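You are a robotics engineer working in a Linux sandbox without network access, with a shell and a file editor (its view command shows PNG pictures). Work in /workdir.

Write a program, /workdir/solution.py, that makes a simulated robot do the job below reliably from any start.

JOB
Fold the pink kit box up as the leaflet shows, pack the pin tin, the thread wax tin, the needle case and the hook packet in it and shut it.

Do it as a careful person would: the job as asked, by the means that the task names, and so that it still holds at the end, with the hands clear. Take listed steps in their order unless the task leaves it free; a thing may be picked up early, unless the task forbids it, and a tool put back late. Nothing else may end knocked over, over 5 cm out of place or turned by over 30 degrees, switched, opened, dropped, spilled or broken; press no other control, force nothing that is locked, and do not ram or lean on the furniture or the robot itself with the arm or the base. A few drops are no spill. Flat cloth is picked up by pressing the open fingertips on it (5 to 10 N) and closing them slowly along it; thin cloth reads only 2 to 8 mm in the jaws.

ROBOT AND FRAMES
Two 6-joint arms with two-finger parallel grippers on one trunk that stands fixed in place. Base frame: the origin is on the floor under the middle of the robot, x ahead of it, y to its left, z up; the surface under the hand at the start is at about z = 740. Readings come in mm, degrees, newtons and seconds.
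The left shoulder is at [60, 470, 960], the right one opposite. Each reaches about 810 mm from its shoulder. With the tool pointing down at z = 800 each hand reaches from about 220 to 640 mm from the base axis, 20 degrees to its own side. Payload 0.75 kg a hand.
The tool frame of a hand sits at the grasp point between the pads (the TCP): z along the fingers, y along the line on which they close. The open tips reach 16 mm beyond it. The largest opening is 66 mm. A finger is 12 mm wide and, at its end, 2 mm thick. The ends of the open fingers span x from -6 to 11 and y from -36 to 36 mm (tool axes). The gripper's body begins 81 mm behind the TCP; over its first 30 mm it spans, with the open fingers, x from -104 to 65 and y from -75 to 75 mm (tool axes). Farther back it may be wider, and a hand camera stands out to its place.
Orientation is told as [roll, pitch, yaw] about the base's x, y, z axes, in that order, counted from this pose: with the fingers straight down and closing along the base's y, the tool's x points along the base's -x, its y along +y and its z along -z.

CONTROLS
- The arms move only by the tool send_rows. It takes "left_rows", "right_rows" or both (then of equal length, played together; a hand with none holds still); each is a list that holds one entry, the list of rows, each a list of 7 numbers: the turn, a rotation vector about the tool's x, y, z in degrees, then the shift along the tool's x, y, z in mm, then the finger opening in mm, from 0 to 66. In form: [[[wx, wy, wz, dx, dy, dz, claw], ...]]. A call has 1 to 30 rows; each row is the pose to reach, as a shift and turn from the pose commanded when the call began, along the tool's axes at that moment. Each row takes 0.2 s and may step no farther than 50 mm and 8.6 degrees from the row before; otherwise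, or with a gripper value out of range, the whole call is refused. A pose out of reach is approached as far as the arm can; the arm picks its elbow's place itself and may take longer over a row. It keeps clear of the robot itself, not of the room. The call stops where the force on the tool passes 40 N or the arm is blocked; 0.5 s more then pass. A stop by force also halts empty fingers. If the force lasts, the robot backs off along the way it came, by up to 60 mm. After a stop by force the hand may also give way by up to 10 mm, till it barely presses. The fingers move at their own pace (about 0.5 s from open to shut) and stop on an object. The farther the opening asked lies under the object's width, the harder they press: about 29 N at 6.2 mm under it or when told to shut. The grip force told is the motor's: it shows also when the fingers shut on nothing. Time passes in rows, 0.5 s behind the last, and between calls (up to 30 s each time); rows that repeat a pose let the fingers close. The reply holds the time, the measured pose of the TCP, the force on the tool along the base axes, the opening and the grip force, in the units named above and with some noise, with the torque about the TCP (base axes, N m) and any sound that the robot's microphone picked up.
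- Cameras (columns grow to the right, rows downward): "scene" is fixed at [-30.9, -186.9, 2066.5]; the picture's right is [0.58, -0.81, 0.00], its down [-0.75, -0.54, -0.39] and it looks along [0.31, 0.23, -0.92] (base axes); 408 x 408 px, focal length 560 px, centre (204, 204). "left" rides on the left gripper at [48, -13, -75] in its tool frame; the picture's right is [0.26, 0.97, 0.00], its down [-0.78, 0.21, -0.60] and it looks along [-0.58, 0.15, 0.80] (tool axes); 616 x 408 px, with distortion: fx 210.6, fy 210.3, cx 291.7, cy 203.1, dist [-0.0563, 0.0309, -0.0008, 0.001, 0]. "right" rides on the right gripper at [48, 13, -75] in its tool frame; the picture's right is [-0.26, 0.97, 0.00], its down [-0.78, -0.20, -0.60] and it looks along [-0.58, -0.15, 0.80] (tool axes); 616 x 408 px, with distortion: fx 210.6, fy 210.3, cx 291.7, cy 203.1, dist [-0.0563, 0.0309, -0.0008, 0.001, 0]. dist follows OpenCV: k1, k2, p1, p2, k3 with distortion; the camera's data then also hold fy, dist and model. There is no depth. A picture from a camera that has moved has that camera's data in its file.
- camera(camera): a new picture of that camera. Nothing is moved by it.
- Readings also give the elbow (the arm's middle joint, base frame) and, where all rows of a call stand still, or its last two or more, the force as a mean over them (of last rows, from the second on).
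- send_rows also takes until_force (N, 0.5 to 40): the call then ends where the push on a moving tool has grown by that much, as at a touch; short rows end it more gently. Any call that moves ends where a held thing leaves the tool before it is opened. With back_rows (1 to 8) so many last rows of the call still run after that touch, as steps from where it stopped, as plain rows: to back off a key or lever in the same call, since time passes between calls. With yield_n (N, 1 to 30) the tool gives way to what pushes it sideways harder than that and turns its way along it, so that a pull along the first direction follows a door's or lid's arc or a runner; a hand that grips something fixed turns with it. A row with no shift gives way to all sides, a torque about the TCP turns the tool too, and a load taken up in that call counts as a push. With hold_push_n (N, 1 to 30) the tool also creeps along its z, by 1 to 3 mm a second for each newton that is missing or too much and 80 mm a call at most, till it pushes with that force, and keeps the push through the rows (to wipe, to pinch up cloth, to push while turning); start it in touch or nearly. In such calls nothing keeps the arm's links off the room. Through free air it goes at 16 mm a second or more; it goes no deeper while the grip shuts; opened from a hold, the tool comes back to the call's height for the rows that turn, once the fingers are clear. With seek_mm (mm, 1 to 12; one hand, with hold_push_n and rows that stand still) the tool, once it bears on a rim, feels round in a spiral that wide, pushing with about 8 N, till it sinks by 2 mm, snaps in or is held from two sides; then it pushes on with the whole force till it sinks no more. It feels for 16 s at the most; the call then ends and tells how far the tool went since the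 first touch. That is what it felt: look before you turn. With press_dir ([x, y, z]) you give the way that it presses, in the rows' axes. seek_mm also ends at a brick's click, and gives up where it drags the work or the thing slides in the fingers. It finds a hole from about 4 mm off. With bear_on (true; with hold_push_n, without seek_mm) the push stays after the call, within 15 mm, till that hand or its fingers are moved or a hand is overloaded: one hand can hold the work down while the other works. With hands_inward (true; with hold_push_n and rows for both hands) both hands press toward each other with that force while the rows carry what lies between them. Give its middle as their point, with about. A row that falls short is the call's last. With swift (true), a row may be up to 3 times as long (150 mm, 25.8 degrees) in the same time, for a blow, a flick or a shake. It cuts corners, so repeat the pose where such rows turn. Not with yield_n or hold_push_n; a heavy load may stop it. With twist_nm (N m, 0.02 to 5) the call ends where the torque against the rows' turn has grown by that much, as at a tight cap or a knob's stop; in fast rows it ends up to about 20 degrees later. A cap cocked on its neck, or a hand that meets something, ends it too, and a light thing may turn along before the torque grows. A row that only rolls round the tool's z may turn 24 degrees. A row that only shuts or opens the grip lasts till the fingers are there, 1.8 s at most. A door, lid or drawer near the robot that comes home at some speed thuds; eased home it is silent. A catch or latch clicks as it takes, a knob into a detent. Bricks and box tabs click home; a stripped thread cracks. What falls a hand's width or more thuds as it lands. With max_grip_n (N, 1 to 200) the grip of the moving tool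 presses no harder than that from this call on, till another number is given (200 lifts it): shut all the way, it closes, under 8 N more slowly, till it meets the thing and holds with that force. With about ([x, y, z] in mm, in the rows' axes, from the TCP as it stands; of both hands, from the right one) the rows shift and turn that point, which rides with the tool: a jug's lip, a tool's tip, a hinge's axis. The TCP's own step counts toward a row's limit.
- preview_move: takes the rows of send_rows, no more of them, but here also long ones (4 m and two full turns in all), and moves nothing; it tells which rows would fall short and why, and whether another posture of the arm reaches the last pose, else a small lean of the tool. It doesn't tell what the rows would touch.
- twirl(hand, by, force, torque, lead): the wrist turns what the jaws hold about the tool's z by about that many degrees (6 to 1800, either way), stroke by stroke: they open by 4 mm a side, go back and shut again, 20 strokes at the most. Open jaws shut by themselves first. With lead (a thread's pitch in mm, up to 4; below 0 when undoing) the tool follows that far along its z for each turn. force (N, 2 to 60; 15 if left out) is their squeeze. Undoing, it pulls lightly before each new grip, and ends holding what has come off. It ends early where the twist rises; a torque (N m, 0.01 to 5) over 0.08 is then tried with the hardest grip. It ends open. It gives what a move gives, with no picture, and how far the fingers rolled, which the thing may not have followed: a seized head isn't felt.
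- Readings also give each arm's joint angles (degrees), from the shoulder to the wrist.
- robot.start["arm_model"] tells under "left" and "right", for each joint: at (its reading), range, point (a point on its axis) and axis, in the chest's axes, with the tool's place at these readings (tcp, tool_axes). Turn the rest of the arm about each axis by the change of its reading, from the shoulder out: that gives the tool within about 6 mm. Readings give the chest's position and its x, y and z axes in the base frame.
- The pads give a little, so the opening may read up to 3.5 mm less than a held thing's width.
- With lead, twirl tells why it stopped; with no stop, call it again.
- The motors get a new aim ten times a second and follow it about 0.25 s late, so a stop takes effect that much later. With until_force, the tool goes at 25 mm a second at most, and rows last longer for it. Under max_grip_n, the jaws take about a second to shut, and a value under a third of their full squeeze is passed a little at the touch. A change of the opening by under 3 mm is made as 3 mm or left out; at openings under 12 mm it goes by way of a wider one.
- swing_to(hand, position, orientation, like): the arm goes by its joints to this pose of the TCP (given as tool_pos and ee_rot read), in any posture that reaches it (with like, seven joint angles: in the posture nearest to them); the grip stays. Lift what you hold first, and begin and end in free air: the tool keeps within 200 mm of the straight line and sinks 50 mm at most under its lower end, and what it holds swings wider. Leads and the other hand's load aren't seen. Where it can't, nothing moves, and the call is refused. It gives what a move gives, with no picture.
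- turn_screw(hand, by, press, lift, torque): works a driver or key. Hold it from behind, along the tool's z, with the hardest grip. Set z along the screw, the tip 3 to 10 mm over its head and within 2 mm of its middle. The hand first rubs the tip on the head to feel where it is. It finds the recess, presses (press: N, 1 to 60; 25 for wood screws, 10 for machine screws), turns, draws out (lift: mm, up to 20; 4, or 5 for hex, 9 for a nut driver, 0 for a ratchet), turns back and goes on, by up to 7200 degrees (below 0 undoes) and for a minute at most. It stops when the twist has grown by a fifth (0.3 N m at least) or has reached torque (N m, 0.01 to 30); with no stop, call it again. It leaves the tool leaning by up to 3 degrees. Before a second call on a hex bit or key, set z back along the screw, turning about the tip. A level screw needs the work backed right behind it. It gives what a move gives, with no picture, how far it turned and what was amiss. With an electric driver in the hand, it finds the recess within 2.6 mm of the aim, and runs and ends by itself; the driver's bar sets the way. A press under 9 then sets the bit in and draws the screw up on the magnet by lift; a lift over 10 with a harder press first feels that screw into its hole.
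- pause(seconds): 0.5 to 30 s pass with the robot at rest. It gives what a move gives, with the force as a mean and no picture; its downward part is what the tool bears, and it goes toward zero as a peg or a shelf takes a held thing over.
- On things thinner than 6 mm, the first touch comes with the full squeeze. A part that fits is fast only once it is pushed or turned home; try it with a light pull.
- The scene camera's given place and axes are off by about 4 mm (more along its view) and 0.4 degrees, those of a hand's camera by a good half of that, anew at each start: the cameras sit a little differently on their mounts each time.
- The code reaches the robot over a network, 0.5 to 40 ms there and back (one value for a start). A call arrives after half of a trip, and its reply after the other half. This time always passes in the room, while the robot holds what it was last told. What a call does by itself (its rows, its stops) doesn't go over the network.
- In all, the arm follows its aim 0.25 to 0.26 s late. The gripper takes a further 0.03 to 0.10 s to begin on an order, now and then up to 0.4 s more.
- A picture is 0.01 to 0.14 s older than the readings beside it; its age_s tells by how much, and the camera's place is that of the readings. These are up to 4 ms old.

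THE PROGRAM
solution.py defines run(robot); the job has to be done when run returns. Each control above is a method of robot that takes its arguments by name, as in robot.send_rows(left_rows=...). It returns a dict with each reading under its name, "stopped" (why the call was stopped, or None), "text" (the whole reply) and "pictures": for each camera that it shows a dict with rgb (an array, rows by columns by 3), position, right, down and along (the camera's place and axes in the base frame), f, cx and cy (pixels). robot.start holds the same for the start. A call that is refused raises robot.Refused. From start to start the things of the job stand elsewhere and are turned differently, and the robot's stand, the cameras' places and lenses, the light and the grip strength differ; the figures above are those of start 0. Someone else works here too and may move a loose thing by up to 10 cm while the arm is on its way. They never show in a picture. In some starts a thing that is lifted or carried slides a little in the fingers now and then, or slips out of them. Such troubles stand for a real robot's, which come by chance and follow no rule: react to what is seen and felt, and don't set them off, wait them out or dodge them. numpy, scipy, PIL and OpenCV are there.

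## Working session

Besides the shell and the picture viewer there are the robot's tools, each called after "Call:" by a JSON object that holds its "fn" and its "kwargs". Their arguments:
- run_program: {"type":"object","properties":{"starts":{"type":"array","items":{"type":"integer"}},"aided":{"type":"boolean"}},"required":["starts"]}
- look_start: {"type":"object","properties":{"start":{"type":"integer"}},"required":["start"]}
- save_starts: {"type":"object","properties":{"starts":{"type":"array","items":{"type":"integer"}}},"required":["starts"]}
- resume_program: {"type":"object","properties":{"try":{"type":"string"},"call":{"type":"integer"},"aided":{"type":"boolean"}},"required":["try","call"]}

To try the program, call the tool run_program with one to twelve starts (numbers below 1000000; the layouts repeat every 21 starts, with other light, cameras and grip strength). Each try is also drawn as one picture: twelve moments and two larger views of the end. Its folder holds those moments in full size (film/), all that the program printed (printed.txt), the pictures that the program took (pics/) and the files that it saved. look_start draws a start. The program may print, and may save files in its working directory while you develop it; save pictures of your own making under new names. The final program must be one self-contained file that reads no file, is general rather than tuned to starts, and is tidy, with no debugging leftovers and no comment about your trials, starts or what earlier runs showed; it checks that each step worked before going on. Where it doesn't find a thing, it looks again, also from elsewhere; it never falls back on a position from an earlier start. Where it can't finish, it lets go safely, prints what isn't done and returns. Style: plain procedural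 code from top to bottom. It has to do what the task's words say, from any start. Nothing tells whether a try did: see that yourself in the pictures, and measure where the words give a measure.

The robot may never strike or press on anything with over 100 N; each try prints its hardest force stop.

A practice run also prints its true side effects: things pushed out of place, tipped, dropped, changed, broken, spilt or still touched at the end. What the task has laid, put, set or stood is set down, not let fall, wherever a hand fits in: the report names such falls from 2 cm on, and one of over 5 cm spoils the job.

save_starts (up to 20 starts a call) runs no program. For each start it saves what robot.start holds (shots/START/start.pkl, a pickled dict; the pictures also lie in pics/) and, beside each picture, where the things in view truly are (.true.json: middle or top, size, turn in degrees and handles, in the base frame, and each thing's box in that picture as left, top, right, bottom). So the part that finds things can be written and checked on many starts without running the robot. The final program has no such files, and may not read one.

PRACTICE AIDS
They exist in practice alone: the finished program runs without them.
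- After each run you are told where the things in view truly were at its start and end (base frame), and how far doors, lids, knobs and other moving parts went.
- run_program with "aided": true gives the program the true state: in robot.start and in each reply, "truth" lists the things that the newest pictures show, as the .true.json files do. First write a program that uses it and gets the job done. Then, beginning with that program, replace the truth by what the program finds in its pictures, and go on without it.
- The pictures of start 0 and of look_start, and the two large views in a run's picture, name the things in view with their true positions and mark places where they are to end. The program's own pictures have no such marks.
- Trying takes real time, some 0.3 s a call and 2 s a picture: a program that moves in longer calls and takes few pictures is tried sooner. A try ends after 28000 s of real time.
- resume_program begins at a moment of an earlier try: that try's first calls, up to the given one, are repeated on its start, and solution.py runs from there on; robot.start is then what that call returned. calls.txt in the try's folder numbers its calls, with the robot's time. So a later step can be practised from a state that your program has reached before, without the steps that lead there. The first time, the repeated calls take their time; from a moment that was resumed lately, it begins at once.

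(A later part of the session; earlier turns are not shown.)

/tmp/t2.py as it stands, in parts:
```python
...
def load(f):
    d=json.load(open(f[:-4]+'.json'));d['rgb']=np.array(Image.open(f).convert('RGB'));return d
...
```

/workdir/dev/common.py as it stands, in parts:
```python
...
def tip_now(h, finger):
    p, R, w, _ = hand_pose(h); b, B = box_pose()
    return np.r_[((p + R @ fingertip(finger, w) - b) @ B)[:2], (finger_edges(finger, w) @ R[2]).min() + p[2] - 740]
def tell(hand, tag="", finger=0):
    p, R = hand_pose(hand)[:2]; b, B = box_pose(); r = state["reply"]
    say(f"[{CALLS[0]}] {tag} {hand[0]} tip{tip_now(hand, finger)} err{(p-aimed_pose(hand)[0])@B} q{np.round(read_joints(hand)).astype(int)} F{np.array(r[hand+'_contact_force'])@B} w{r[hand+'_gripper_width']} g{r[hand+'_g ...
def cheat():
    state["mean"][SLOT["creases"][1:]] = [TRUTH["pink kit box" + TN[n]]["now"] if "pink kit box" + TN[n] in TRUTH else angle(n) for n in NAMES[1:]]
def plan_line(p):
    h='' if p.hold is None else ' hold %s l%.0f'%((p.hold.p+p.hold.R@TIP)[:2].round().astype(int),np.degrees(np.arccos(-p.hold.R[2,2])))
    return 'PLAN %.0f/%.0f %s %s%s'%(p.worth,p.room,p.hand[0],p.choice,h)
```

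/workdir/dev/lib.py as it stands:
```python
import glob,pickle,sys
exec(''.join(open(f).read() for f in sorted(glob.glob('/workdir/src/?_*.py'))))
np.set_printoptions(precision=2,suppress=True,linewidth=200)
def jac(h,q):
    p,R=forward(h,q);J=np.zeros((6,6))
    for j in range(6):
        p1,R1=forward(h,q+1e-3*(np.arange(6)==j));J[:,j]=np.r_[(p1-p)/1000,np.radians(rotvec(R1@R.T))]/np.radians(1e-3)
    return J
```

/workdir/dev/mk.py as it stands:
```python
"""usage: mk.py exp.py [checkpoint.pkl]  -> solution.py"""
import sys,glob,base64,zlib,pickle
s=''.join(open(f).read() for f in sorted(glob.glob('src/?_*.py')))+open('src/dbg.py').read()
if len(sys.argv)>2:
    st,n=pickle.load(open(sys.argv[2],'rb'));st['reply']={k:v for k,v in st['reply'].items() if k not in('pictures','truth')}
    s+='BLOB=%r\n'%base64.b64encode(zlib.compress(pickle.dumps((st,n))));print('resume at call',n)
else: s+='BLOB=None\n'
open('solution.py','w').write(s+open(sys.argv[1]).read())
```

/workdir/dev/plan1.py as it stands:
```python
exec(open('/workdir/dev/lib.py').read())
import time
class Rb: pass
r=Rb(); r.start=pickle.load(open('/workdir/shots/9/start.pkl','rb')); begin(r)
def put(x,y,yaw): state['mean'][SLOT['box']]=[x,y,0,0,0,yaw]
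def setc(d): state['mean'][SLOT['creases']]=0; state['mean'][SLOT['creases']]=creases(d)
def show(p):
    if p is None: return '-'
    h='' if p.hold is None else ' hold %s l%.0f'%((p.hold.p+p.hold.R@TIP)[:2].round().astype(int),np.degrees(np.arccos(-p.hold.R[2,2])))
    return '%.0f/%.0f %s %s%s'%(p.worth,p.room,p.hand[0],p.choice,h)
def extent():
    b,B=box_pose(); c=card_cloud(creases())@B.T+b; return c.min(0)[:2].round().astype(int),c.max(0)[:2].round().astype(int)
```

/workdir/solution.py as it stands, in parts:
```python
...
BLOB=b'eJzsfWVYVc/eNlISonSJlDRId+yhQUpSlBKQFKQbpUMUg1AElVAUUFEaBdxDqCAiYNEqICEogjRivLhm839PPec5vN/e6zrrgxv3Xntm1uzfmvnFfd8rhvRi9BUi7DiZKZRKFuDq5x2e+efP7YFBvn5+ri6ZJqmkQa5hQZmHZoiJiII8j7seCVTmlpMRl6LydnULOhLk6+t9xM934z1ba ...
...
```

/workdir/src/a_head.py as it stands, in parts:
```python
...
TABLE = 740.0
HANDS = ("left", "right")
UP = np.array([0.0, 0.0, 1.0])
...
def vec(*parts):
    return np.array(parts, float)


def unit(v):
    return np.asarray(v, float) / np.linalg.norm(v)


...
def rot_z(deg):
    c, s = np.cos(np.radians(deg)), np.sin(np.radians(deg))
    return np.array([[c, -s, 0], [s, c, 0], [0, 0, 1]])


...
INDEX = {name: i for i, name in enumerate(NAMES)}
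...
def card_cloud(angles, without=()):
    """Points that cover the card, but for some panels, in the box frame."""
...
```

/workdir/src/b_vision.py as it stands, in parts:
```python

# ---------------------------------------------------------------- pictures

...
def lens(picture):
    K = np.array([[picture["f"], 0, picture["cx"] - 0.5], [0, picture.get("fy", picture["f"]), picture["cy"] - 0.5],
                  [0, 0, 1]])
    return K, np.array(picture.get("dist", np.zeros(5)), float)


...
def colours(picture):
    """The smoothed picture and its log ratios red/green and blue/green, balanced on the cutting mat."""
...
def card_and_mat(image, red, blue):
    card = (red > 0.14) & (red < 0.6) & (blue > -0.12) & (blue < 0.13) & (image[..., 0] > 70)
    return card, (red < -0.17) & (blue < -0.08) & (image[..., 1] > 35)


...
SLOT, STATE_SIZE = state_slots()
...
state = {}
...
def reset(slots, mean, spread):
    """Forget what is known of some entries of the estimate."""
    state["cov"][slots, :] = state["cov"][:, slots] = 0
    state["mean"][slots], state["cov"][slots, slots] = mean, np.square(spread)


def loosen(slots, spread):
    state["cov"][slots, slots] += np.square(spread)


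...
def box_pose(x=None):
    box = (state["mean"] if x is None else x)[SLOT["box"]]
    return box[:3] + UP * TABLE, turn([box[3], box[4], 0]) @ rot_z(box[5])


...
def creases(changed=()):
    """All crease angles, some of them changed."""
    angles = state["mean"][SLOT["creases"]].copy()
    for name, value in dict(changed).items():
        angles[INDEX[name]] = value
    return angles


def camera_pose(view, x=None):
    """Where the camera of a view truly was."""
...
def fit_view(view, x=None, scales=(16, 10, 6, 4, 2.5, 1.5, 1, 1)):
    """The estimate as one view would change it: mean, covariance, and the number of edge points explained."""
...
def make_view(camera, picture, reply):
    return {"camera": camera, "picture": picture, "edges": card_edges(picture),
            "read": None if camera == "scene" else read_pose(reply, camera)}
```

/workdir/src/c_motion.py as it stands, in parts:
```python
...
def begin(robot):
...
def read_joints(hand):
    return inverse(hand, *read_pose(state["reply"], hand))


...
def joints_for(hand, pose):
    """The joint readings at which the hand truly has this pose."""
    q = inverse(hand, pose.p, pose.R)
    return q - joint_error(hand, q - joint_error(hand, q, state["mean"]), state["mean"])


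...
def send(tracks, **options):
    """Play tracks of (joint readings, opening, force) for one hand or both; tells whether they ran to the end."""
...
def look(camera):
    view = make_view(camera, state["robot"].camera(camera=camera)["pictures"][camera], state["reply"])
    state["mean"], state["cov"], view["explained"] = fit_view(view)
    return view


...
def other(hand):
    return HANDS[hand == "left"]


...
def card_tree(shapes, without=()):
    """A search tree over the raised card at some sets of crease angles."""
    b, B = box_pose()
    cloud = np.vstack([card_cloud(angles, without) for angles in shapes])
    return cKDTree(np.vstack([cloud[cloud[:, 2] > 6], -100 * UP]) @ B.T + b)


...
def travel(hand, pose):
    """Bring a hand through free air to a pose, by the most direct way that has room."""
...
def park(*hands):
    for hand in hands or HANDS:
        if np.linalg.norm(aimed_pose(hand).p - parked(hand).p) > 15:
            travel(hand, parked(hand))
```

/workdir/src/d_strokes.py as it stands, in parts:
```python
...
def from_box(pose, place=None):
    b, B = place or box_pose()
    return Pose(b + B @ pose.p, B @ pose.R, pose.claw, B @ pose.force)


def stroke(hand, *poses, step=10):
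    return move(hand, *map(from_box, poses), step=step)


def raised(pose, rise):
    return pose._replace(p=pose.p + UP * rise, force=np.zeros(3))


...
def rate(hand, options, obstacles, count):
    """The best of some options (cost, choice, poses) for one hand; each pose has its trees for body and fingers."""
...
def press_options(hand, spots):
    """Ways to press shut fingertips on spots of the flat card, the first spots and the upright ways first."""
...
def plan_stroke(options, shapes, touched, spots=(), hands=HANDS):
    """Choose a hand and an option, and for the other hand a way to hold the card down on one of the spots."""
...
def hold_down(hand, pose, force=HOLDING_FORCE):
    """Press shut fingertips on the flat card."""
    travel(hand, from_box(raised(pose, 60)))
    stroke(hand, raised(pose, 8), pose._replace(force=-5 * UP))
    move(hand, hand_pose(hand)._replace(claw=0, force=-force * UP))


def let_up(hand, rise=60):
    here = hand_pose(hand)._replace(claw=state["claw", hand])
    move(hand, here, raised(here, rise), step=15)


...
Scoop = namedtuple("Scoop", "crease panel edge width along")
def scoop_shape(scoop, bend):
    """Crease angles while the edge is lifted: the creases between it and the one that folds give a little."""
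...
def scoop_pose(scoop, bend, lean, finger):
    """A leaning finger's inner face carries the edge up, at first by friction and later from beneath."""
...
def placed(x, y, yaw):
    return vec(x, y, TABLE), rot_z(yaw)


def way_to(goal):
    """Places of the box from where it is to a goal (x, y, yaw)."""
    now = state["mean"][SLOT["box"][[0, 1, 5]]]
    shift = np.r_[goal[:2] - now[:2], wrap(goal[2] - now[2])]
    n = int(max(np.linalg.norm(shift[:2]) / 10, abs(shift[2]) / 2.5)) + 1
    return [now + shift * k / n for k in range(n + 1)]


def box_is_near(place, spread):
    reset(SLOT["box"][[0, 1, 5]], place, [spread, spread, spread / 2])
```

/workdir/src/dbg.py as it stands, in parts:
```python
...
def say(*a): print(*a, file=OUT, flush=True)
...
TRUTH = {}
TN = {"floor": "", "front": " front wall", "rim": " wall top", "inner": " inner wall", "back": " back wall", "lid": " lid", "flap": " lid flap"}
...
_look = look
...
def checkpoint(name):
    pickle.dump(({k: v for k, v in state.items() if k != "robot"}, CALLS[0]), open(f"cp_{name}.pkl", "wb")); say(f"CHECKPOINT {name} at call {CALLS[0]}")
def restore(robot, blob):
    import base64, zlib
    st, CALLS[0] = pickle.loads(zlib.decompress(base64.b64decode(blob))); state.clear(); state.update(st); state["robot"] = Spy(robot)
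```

Call:
{"fn": "resume_program", "kwargs": {"try": "017_start9", "call": 25, "aided": true}}

```text
start 9: the program crashed; ended at 134 s after 46 calls; force stops 1, the hardest at 40 N; side effects: none; picture: runs/018_start9/film.png
truly, at the start (base frame, mm): pink kit box middle [448.0, -71.0, 741.0], turned 0.0 degrees; pin tin middle [528.0, 374.0, 757.0], turned -88.0 degrees; pink kit box inside top [448.0, -69.0, 743.0], turned 0.0 degrees; thread wax tin middle [532.0, 294.0, 757.0], turned -88.0 degrees; needle case middle [455.0, 331.0, 757.0], turned -84.0 degrees; hook packet middle [382.0, 328.0, 757.0], turned -93.0 degrees; notions board middle [460.0, 331.0, 744.0], turned -88.0 degrees; pink kit box left side middle [328.0, -71.0, 741.0], turned to 0.0 degrees (shut 90.0, open 0.0); pink kit box left back ear middle [328.0, 25.0, 741.0], turned to 0.0 degrees (shut 90.0, open 0.0); pink kit box lid flap middle [449.0, 201.0, 741.0], turned to 0.0 degrees (shut 90.0, open 0.0); pink kit box left lid wing middle [339.0, 119.0, 741.0], turned to 0.0 degrees (shut 90.0, open 0.0); pink kit box left front ear middle [328.0, -168.0, 741.0], turned to -0.0 degrees (shut 90.0, open 0.0); pink kit box back wall middle [449.0, 25.0, 741.0], turned to -0.0 degrees (shut 90.0, open 0.0); pink kit box lid middle [449.0, 115.0, 741.0], turned to 0.0 degrees (shut 90.0, open 0.0); pink kit box front wall middle [448.0, -167.0, 741.0], turned to -0.0 degrees (shut 90.0, open 0.0); pink kit box wall top middle [448.0, -194.0, 741.0], turned to -0.0 degrees (shut 90.0, open 0.0)
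truly, at the end (base frame, mm): pink kit box middle [479.0, -114.0, 742.0], turned -5.0 degrees; pin tin middle [528.0, 374.0, 757.0], turned -88.0 degrees; pink kit box inside top [479.0, -113.0, 743.0], turned -5.0 degrees; thread wax tin middle [532.0, 294.0, 757.0], turned -88.0 degrees; needle case middle [455.0, 331.0, 757.0], turned -84.0 degrees; hook packet middle [382.0, 328.0, 757.0], turned -93.0 degrees; notions board middle [460.0, 331.0, 744.0], turned -88.0 degrees; pink kit box left front ear middle [351.0, -202.0, 742.0], turned to 0.0 degrees (shut 90.0, open 0.0); pink kit box inner wall middle [467.0, -264.0, 742.0], turned to 0.0 degrees (shut 90.0, open 0.0); pink kit box wall top middle [470.0, -237.0, 742.0], turned to 0.0 degrees (shut 90.0, open 0.0); pink kit box front wall middle [472.0, -210.0, 741.0], turned to -0.0 degrees (shut 90.0, open 0.0); pink kit box left side middle [359.0, -105.0, 742.0], turned to 0.0 degrees (shut 90.0, open 0.0); pink kit box left lid wing middle [384.0, 83.0, 742.0], turned to 0.1 degrees (shut 90.0, open 0.0); pink kit box lid flap middle [501.0, 157.0, 742.0], turned to 0.0 degrees (shut 90.0, open 0.0); pink kit box right front ear middle [592.0, -221.0, 742.0], turned to 0.1 degrees (shut 90.0, open 0.0)
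truly, parts that move: pink kit box left side turns from 90 (shut) to 0 (open) degrees: 0 at the start, 0 to 0 on the way, 0 at the end; pink kit box left back ear turns from 90 (shut) to 0 (open) degrees: 0 at the start, 0 to 0 on the way, 0 at the end; pink kit box lid flap turns from 90 (shut) to 0 (open) degrees: 0 at the start, 0 to 0 on the way, 0 at the end; pink kit box left lid wing turns from 90 (shut) to 0 (open) degrees: 0 at the start, 0 to 0.1 on the way, 0.1 at the end; pink kit box left front ear turns from 90 (shut) to 0 (open) degrees: -0 at the start, -0 to -0 on the way, 0 at the end; pink kit box back wall turns from 90 (shut) to 0 (open) degrees: -0 at the start, -0 to -0 on the way, -0 at the end; pink kit box lid turns from 90 (shut) to 0 (open) degrees: 0 at the start, 0 to 0 on the way, -0 at the end; pink kit box front wall turns from 90 (shut) to 0 (open) degrees: -0 at the start, -0 to -0 on the way, -0 at the end
Traceback (most recent call last):
  File "solution.py", line 1012, in run
    twist_side(-1, vec(365, -160, -10)); checkpoint("t1")
    ~~~~~~~~~~^^^^^^^^^^^^^^^^^^^^^^^^^
  File "solution.py", line 998, in twist_side
    plan = plan_stroke(options, shapes, [name]); say(plan_line(plan)); h, c = plan.hand, plan.choice
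                                                     ~~~~~~~~~^^^^^^
  File "solution.py", line 964, in plan_line
    h='' if p.hold is None else ' hold %s l%.0f'%((p.hold.p+p.hold.R@TIP)[:2].round().astype(int),np.degrees(np.arccos(-p.hold.R[2,2])))
            ^^^^^^
AttributeError: 'NoneType' object has no attribute 'hold'
```

```bash
cd /workdir; cut -c1-210 runs/018*/dbg.txt
```

```text
[28] press l tip[ -1.2 181.6   2.6] err[-0.1  0.1  0.1] q[44 51 69 -2 60 45] F[-2.9 -0.5 14.7] w0.0 g25.8
[31] press r tip[ -4.8 -29.7   2. ] err[-0.1  0.2 -0.1] q[45 50 70  0 57 44] F[-1.4 -3.2 13.4] w0.0 g25.2
[32] dragged l tip[  7.6 190.    2.4] err[ 7.5  9.8 -0.4] q[47 58 54 -3 68 49] F[-9.1 16.3 15.3] w0.0 g25.6
[32] dragged r tip[ -5.7 -23.2   2. ] err[-5.6  6.8 -0.8] q[41 44 81  0 51 39] F[ 9.  11.9  3.4] w0.0 g25.7
[35] look right 589/748 EST [ 440.4 -115.9   -1.7]   TRUE [451.0, -111.0, 742.0] -2.0 t0 
[36] look left 483/483 EST [ 441.7 -115.6   -2. ]   TRUE [451.0, -111.0, 742.0] -2.0 t0 
CHECKPOINT drag at call 38
PLAN 23/25 l (25, -1) hold [  0 -30] l15 (-144.4, 50)
[41] hold r tip[ -6.2 -28.1   0.8] err[-0.4 -0.  -0.5] q[ 36  42  88  19  43 113] F[ 0.5 -1.7 16.9] w0.0 g25.6
[43] look left 734/744 EST [ 443.  -115.5   -2.1]   TRUE [450.0, -111.0, 741.0] -1.0 t0 
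  [45] stopped in row 4 (left hand): the force on the tool passed its limit at 40 N (the readings are from after the stop); the commanded pose is now the measured one
[45] edge l tip[-151.6   55.5   -1.1] err[0. 0. 0.] q[ 72  58  56 -29  61  -8] F[-0.4 -0.5  3. ] w55.7 g0.1
[46] 31 l tip[-120.3   59.    21.6] err[17.2  8.9 -2.8] q[ 70  56  56 -30  61  -8] F[ 1.4  0.4 -5.9] w55.7 g0.0
[47]  TRUE [453.0, -112.0, 741.0] -3.0 t0 
[50] look left 737/749 EST [ 445.1 -115.6   -3.3]   TRUE [453.0, -112.0, 741.0] -3.0 t0 
[52] edge l tip[-115.7   64.6    1.3] err[27.9 14.7  1.9] q[ 69  57  58 -32  57  -7] F[-4.8  6.7  3. ] w56.0 g0.6
[53] 31 l tip[-121.8   58.3   24.8] err[15.6  8.2  0.5] q[ 70  55  57 -31  60  -9] F[-0.4  1.3 -6.2] w55.7 g0.1
[54]  TRUE [479.0, -114.0, 742.0] -4.0 t0 
[57] look left 112/479 EST [ 445.4 -114.    -5.5]   TRUE [479.0, -114.0, 741.0] -4.0 t0 
[59] edge l tip[-118.5   63.7    0.9] err[25.2 13.9  1.4] q[ 68  55  62 -32  54  -9] F[-0.4 -4.6  3.1] w56.0 g0.9
[60] 31 l tip[-123.    58.    22.4] err[14.6  7.7 -2.2] q[ 69  54  61 -30  57 -12] F[-0.   1.1 -5.7] w55.7 g0.0
[61]  TRUE [479.0, -114.0, 741.0] -4.0 t0 
[63] 59 l tip[-108.6   50.9   37.1] err[7.5 1.1 6.9] q[ 68  54  56 -29  59 -14] F[-8.9 17.4  1.6] w55.7 g0.1
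[64]  TRUE [479.0, -114.0, 741.0] -4.0 t0 
[65] 87 l tip[-92.2  52.5  39.2] err[7.  2.7 3.1] q[ 66  56  52 -28  61 -17] F[-10.1  17.7   1.1] w55.7 g0.1
[66]  TRUE [479.0, -114.0, 741.0] -4.0 t0 
[68] look left 83/464 EST [ 445.5 -114.1   -5.2] ssi-=70  TRUE [479.0, -114.0, 741.0] -4.0 t0 
CHECKPOINT s1 at call 71
```

```bash
cd /workdir; cat dev/common.py > dev/e.py; cat >> dev/e.py <<'E'
def drag(goal):
    way = way_to(goal); tree = card_tree([creases()]); ob = [(tree, tree)]
    spots = {"right": [(0, -30)], "left": [(0, 180)]}
    hold = {h: rate(h, press_options(h, spots[h]), ob, 1)[0].choice for h in HANDS}
    for h in HANDS: hold_down(h, hold[h], 7)
    pull = unit(np.r_[(way[-1] - way[0])[:2], 0]) * 3.5
    tracks = {h: [(joints_for(h, p), 0, -7 * UP + pull) for p in (from_box(hold[h], placed(*pl)) for pl in way)] for h in HANDS}
    send(tracks); box_is_near(way[-1], 10)
    for h in HANDS: tell(h, "dragged")
    for h in HANDS: let_up(h)
    look("right"); look("left"); park()
def brief(h, f):
    r = state["reply"]; return f"tip{tip_now(h, f)[[0, 2]]} g{r[h+'_grip_force']} F{np.linalg.norm(r[h+'_contact_force']):.0f}"
def sweep(s, u, cases):
    name = ("side", s); sc = Scoop(name, name, (s * 144.4, u), 136.6, 9); out = vec(s, 0, 0)
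    options = [(0, (15, f), [scoop_pose(sc, b, l, f) for b, l in ((0, 12), (30, 12), (0, 20))]) for f in (-1, 1)]
    plan = plan_stroke(options, [scoop_shape(sc, b) for b in (0, 30, 0)], [name, ("front ear", s), ("back ear", s)], [(0, -u * .6), (-s * 40, -u * .6), (0, 0), (-s * 40, 0)], ["right"]); say(plan_line(plan))
    h, f = plan.hand, plan.choice[1]
    hold_down(other(h), plan.hold)
    for lean, down, beyond, fwd, creep in cases:
        at = scoop_pose(sc, 0, lean, f); outside = at._replace(p=at.p + 6 * out)
        travel(h, from_box(raised(outside, 25))); loosen(SLOT["box"], [6, 4, 0, 0, 0, 2]); reset(SLOT["creases"][[INDEX[name]]], 0, 2); v = _look(h); cheat(); t0 = TRUTH["pink kit box"]["centre"]
        ok = stroke(h, raised(outside, 5), outside._replace(force=-down * UP), step=6); L = [brief(h, f)]
        P = at._replace(p=at.p - beyond * out, force=-down * UP - fwd * out)
        ok = ok and stroke(h, P, step=3); L.append(brief(h, f))
        sc2 = sc._replace(along=fwd)
        ok = ok and stroke(h, *[p._replace(p=p.p - (beyond + creep * a / 15) * out) for a in (0, 3, 7, 11, 15) for p in [scoop_pose(sc2, a, lean, f)]]); L.append(brief(h, f))
        state["robot"].camera(camera=h)
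        say(f"l{lean} d{down} b{beyond} f{fwd} c{creep} q{read_joints(h)[2]:.0f}", " | ".join(L), "=>", TRUTH["pink kit box" + TN[name]]["now"], "box", (np.array(TRUTH["pink kit box"]["centre"]) - t0)[:2])
        stroke(h, raised(at._replace(p=at.p + 10 * out), 16))
        if not ok: let_up(other(h), 20); hold_down(other(h), plan.hold)
    park(h); let_up(other(h)); park()
def run(robot):
    restore(robot, BLOB)
    cases = [(12, 4, 0, 9, 0), (12, 4, 4, 9, 0), (12, 4, 4, 6, 4), (12, 7, 4, 9, 0), (20, 4, 4, 9, 0), (20, 4, 4, 6, 4), (20, 7, 4, 9, 4), (12, 4, 8, 6, 0)]
    sweep(-1, -50, cases)
    look("scene"); drag(vec(365, -160, -10)); checkpoint("far")
    sweep(1, 0, cases)
E
python3 dev/mk.py dev/e.py runs/018_start9/cp_drag.pkl
```

```text
resume at call 38
```

Call:
{"fn": "resume_program", "kwargs": {"try": "018_start9", "call": 38, "aided": true}}

```text
start 9: the program ran to its end; ended at 275 s after 146 calls; force stops 9, the hardest at 40 N; side effects: none; picture: runs/019_start9/film.png
truly, at the start (base frame, mm): pink kit box middle [448.0, -71.0, 741.0], turned 0.0 degrees; pin tin middle [528.0, 374.0, 757.0], turned -88.0 degrees; pink kit box inside top [448.0, -69.0, 743.0], turned 0.0 degrees; thread wax tin middle [532.0, 294.0, 757.0], turned -88.0 degrees; needle case middle [455.0, 331.0, 757.0], turned -84.0 degrees; hook packet middle [382.0, 328.0, 757.0], turned -93.0 degrees; notions board middle [460.0, 331.0, 744.0], turned -88.0 degrees; pink kit box left side middle [328.0, -71.0, 741.0], turned to 0.0 degrees (shut 90.0, open 0.0); pink kit box left back ear middle [328.0, 25.0, 741.0], turned to 0.0 degrees (shut 90.0, open 0.0); pink kit box lid flap middle [449.0, 201.0, 741.0], turned to 0.0 degrees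 (shut 90.0, open 0.0); pink kit box left lid wing middle [339.0, 119.0, 741.0], turned to 0.0 degrees (shut 90.0, open 0.0); pink kit box left front ear middle [328.0, -168.0, 741.0], turned to -0.0 degrees (shut 90.0, open 0.0); pink kit box back wall middle [449.0, 25.0, 741.0], turned to -0.0 degrees (shut 90.0, open 0.0); pink kit box lid middle [449.0, 115.0, 741.0], turned to 0.0 degrees (shut 90.0, open 0.0); pink kit box front wall middle [448.0, -167.0, 741.0], turned to -0.0 degrees (shut 90.0, open 0.0); pink kit box wall top middle [448.0, -194.0, 741.0], turned to -0.0 degrees (shut 90.0, open 0.0)
truly, at the end (base frame, mm): pink kit box middle [397.0, -157.0, 742.0], turned -3.0 degrees; pin tin middle [528.0, 374.0, 757.0], turned -88.0 degrees; pink kit box inside top [397.0, -155.0, 743.0], turned -3.0 degrees; thread wax tin middle [532.0, 294.0, 757.0], turned -88.0 degrees; needle case middle [455.0, 331.0, 757.0], turned -84.0 degrees; hook packet middle [382.0, 328.0, 757.0], turned -93.0 degrees; pink kit box left front ear middle [271.0, -247.0, 742.0], turned to 0.0 degrees (shut 90.0, open 0.0); pink kit box inner wall middle [389.0, -307.0, 742.0], turned to -0.0 degrees (shut 90.0, open 0.0); pink kit box wall top middle [390.0, -280.0, 742.0], turned to -0.0 degrees (shut 90.0, open 0.0); pink kit box front wall middle [392.0, -253.0, 742.0], turned to 0.0 degrees (shut 90.0, open 0.0); notions board middle [460.0, 331.0, 744.0], turned -88.0 degrees; pink kit box left side middle [277.0, -150.0, 742.0], turned to 0.0 degrees (shut 90.0, open 0.0); pink kit box right front ear middle [512.0, -261.0, 742.0], turned to 0.9 degrees (shut 90.0, open 0.0); pink kit box lid flap middle [413.0, 115.0, 742.0], turned to 0.0 degrees (shut 90.0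, open 0.0); pink kit box right side middle [518.0, -164.0, 742.0], turned to 0.1 degrees (shut 90.0, open 0.0); pink kit box left back ear middle [283.0, -55.0, 742.0], turned to 0.1 degrees (shut 90.0, open 0.0)
truly, parts that move: pink kit box left side turns from 90 (shut) to 0 (open) degrees: 0 at the start, 0 to 11.9 on the way, 0 at the end; pink kit box left back ear turns from 90 (shut) to 0 (open) degrees: 0 at the start, 0 to 0.1 on the way, 0.1 at the end; pink kit box lid flap turns from 90 (shut) to 0 (open) degrees: 0 at the start, 0 to 0 on the way, 0 at the end; pink kit box left lid wing turns from 90 (shut) to 0 (open) degrees: 0 at the start, 0 to 0.1 on the way, 0.1 at the end; pink kit box left front ear turns from 90 (shut) to 0 (open) degrees: -0 at the start, -0 to -0 on the way, 0 at the end; pink kit box back wall turns from 90 (shut) to 0 (open) degrees: -0 at the start, -0 to 0.1 on the way, 0 at the end; pink kit box lid turns from 90 (shut) to 0 (open) degrees: 0 at the start, -0.1 to 0 on the way, -0 at the end; pink kit box front wall turns from 90 (shut) to 0 (open) degrees: -0 at the start, -0 to -0 on the way, 0 at the end
```

```bash
cd /workdir; cut -c1-210 runs/019*/dbg.txt
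```

```text
PLAN 22/24 r (15, 1) hold [ 0 30] l35
l12 d4 b0 f9 c0 q112 tip[-154.2   -1.6] g0.1 F10 | tip[-143.4   -1.4] g3.6 F18 | tip[-133.3   13. ] g0.0 F6 => 0.0 box [2. 1.]
l12 d4 b4 f9 c0 q112 tip[-150.3   -1.6] g0.5 F11 | tip[-141.8   -1.4] g5.9 F25 | tip[-137.1    8.4] g4.3 F12 => 11.3 box [5. 3.]
l12 d4 b4 f6 c4 q110 tip[-151.4   -1.5] g0.0 F5 | tip[-143.9   -1.1] g4.6 F20 | tip[-127.2   16.3] g0.0 F8 => 0.2 box [3. 1.]
l12 d7 b4 f9 c0 q111 tip[-152.    -1.6] g0.0 F9 | tip[-143.9   -1.6] g6.7 F30 | tip[-138.2    8.6] g4.8 F16 => 11.8 box [3. 2.]
l20 d4 b4 f9 c0 q116 tip[-150.7   -1.6] g0.1 F6 | tip[-142.7   -1.3] g4.7 F21 | tip[-139.2    8.8] g5.0 F15 => 11.9 box [2. 2.]
l20 d4 b4 f6 c4 q115 tip[-150.9   -1.5] g0.1 F4 | tip[-144.6   -1.5] g3.9 F23 | tip[-126.8   16.5] g0.1 F7 => 0.7 box [2. 1.]
l20 d7 b4 f9 c4 q116 tip[-151.5   -1.8] g0.0 F12 | tip[-144.5   -1.4] g5.0 F26 | tip[-138.1    7.4] g6.1 F17 => 10.6 box [3. 1.]
l12 d4 b8 f6 c0 q110 tip[-150.9   -2. ] g0.0 F13 | tip[-144.3   -1.5] g7.1 F30 | tip[-141.6    3.4] g6.9 F19 => 5.5 box [2. 0.]
[101] look scene 505/509 EST [ 463.7 -103.8    7.8]   TRUE [474.0, -101.0, 742.0] 9.0 t0 
[108] dragged l tip[  4.3 184.4   2.1] err[ 4.4  4.4 -0.7] q[53 59 52 -2 69 45] F[-8.5 17.6 15.6] w0.0 g25.7
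[108] dragged r tip[ -1.2 -31.    1.4] err[-1.2 -0.8 -1.3] q[ 44  33 105  -1  39  53] F[9.  8.8 2.5] w0.0 g24.3
[111] look right 129/703 EST [ 365.6 -162.2   -8.8]   TRUE [403.0, -155.0, 742.0] -2.0 t0 
[112] look left 71/460 EST [ 365.6 -161.3   -8.7]   TRUE [403.0, -155.0, 742.0] -2.0 t0 
CHECKPOINT far at call 114
PLAN 20/23 r (15, 1) hold [-40   0] l35
l12 d4 b0 f9 c0 q61 tip[148.8   2. ] g0.0 F19 | tip[136.8   2.2] g2.4 F21 | tip[122.2   3.1] g0.3 F18 => -0.0 box [0. 0.]
l12 d4 b4 f9 c0 q63 tip[150.3   2.1] g0.1 F15 | tip[134.8   2.7] g1.2 F21 | tip[118.8   5.4] g0.0 F17 => 0.0 box [0. 0.]
l12 d4 b4 f6 c4 q62 tip[150.4   2.2] g0.1 F15 | tip[138.    2.9] g0.6 F20 | tip[123.5   9.8] g0.0 F19 => -0.0 box [0. 1.]
l12 d7 b4 f9 c0 q61 tip[149.2   2.2] g0.1 F12 | tip[135.3   2.6] g0.9 F19 | tip[119.3   6. ] g0.0 F11 => -0.0 box [0. 0.]
  [149] right hand out of reach, approached as far as the arm can: row 5 (row 5: joint 2 at its end (1 is at the shoulder); short by 6.0 mm and 0.0 degrees) | stopped in row 5 (right hand): the force on the too
l20 d4 b4 f9 c0 q31 tip[146.   45.4] g0.1 F14 | tip[146.   45.4] g0.1 F14 | tip[146.   45.4] g0.1 F14 => 0.0 box [ 0. -1.]
  [151] right hand out of reach, approached as far as the arm can: row 2 (row 2: joint 2 at its end (1 is at the shoulder); short by 5.0 mm and 1.0 degrees) | stopped in row 3 (right hand): the force on the too
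  [156] stopped in row 2 (right hand): the force on the tool passed its limit at 40 N (the readings are from after the stop); the commanded pose is now the measured one
  [158] stopped in row 4 (right hand): the force on the tool passed its limit at 40 N (the readings are from after the stop); the commanded pose is now the measured one
l20 d4 b4 f6 c4 q23 tip[159.7 111.8] g0.0 F23 | tip[159.7 111.8] g0.0 F23 | tip[159.7 111.8] g0.0 F23 => 0.0 box [0. 0.]
  [160] stopped in row 3 (right hand): the force on the tool passed its limit at 40 N (the readings are from after the stop); the commanded pose is now the measured one
  [165] stopped in row 3 (right hand): the force on the tool passed its limit at 40 N (the readings are from after the stop); the commanded pose is now the measured one
  [167] stopped in row 6 (right hand): the force on the tool passed its limit at 40 N (the readings are from after the stop); the commanded pose is now the measured one
l20 d7 b4 f9 c4 q21 tip[151.6 132.9] g0.0 F28 | tip[151.6 132.9] g0.0 F28 | tip[151.6 132.9] g0.0 F28 => 0.0 box [0. 0.]
  [169] stopped in row 4 (right hand): the force on the tool passed its limit at 40 N (the readings are from after the stop); the commanded pose is now the measured one
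  [170] stopped in row 4 (right hand): the force on the tool passed its limit at 40 N (the readings are from after the stop); the commanded pose is now the measured one
l12 d4 b8 f6 c0 q49 tip[147.5  -1. ] g0.2 F20 | tip[140.4  -0.6] g6.9 F32 | tip[137.    9.1] g6.5 F30 => 11.1 box [-7. -1.]
```

```bash
cd /workdir; cat >> src/b_vision.py <<'E'


def pixels_of(view, points):
    """Where points of the base frame lie in a view's picture; those behind the camera or far aside, outside it."""
    o, C = camera_pose(view)
    seen = (np.reshape(points, (-1, 3)) - o) @ C
    pixels = cv2.projectPoints(seen, np.zeros(3), np.zeros(3), *lens(view["picture"]))[0].reshape(-1, 2)
    pixels[(seen[:, 2] < 5) | (abs(seen[:, :2]).max(1) > 2.2 * seen[:, 2])] = -99
    return pixels


def on_plane(view, layer, xs, ys, z):
    """A layer of a picture as it lies on a level plane; rows go along x and columns along y."""
    grid = np.stack(np.meshgrid(xs, ys, [z], indexing="ij"), -1)
    return cv2.remap(layer.astype(np.float32), pixels_of(view, grid).astype(np.float32).reshape(len(xs), -1, 2), None,
                     cv2.INTER_LINEAR)


def box_candidates(view, yaws, cell=6):
    """Places (x, y, yaw) at which the card, folded as it is, covers most of the pink in a view; the best first."""
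    image, red, blue = colours(view["picture"])
    card, hidden = card_and_mat(image, red, blue)[0], (image.max(2) < 110) & (np.ptp(image, axis=2) < 22)
    xs, ys = np.arange(-120, 960, cell), np.arange(-840, 780, cell)
    pink = on_plane(view, np.where(card, 1, np.where(hidden, 0, -1)), xs, ys, TABLE)
    eye, cloud, found = camera_pose(view)[0] - box_pose()[0], card_cloud(creases()), []
    for yaw in yaws:
        points = cloud @ rot_z(yaw).T
        cells = np.round((points[:, :2] - np.outer(points[:, 2] / eye[2], eye[:2])) / cell).astype(int)
        shadow = np.zeros(np.ptp(cells, axis=0) + 1, np.float32)
        shadow[tuple((cells - cells.min(0)).T)] = 1
        cover = cv2.matchTemplate(pink, cv2.morphologyEx(shadow, cv2.MORPH_CLOSE, np.ones((3, 3))), cv2.TM_CCORR)
        corner = np.unravel_index(cover.argmax(), cover.shape) - cells.min(0)
        found.append((cover.max(), vec(xs[0] + corner[0] * cell, ys[0] + corner[1] * cell, yaw)))
    return [place for _, place in sorted(found, key=lambda entry: -entry[0])]


def box_is_near(place, spread):
    reset(SLOT["box"][[0, 1, 5]], place, [spread, spread, spread / 2])


def find_box(view, yaws):
    """Search a whole view for the box; tells the share of the card's edges that the place found explains."""
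    fits = []
    for place in box_candidates(view, yaws)[:5]:
        box_is_near(place, 12)
        fits.append(fit_view(view))
    state["mean"], state["cov"], explained = max(fits, key=lambda fit: fit[2])
    return explained / max(len(view["edges"][0]), 100)
E
python3 - <<'E'
s=open('/workdir/src/d_strokes.py').read()
s=s[:s.index('\n\ndef box_is_near')]
open('/workdir/src/d_strokes.py','w').write(s)
E
cat > /tmp/p.py <<'E'
exec(open('/workdir/dev/plan1.py').read())
import json
for n in range(20):
    r.start=pickle.load(open(f'/workdir/shots/{n}/start.pkl','rb')); begin(r); put(400,-90,0)
    T=[t for c in ('scene','left','right') for t in json.load(open(f'/workdir/shots/{n}/pics/000_{c}.true.json'))['things'] if t['name']=='pink kit box']
    v=make_view('scene',r.start['pictures']['scene'],r.start); t=time.time()
    sh=find_box(v,range(0,360,4))
    print(n,round(sh,2),len(v['edges'][0]),state['mean'][[0,1,5]].round(0),T[0]['centre'][:2] if T else None,T[0]['yaw'] if T else None,round(time.time()-t,1))
E
python3 /tmp/p.py
```

```text
0 1.0 373 [390. -96.  22.] [385.0, -100.0] 22.0 0.6
1 0.98 288 [ 361. -127.    3.] [359.0, -128.0] 3.0 0.6
2 1.0 527 [ 400. -114.  197.] [396.0, -115.0] -163.0 0.7
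3 0.99 486 [ 454. -112.   -1.] [457.0, -120.0] -1.0 0.7
4 0.99 471 [ 388. -114.  183.] [392.0, -108.0] -177.0 0.7
5 0.99 408 [351. -58.  23.] [356.0, -58.0] 23.0 0.8
6 1.0 306 [ 345. -114.  162.] [346.0, -118.0] 162.0 0.6
7 0.99 420 [ 368. -105.   12.] [377.0, -102.0] 12.0 0.6
8 0.99 512 [ 440. -103.  348.] [436.0, -94.0] -12.0 0.7
9 1.0 531 [447. -59.  -0.] [448.0, -71.0] 0.0 0.6
10 0.99 541 [ 378. -132.  354.] [377.0, -125.0] -6.0 0.8
11 0.99 296 [359. -81.  30.] [360.0, -65.0] 30.0 0.7
12 1.0 491 [ 366. -103.   25.] [364.0, -96.0] 25.0 0.7
13 1.0 483 [433. -76.  12.] [432.0, -75.0] 12.0 0.7
14 1.0 450 [392. -68. 195.] [401.0, -65.0] -165.0 0.6
15 0.98 311 [353. -65.  23.] [354.0, -61.0] 23.0 0.6
16 0.99 489 [ 401. -111.   10.] [392.0, -114.0] 10.0 0.8
17 0.99 425 [457. -82.   5.] [455.0, -78.0] 5.0 0.5
18 0.96 283 [363. -96. 353.] [368.0, -98.0] -7.0 0.6
19 1.0 445 [349. -56.  26.] [340.0, -52.0] 26.0 0.5
```

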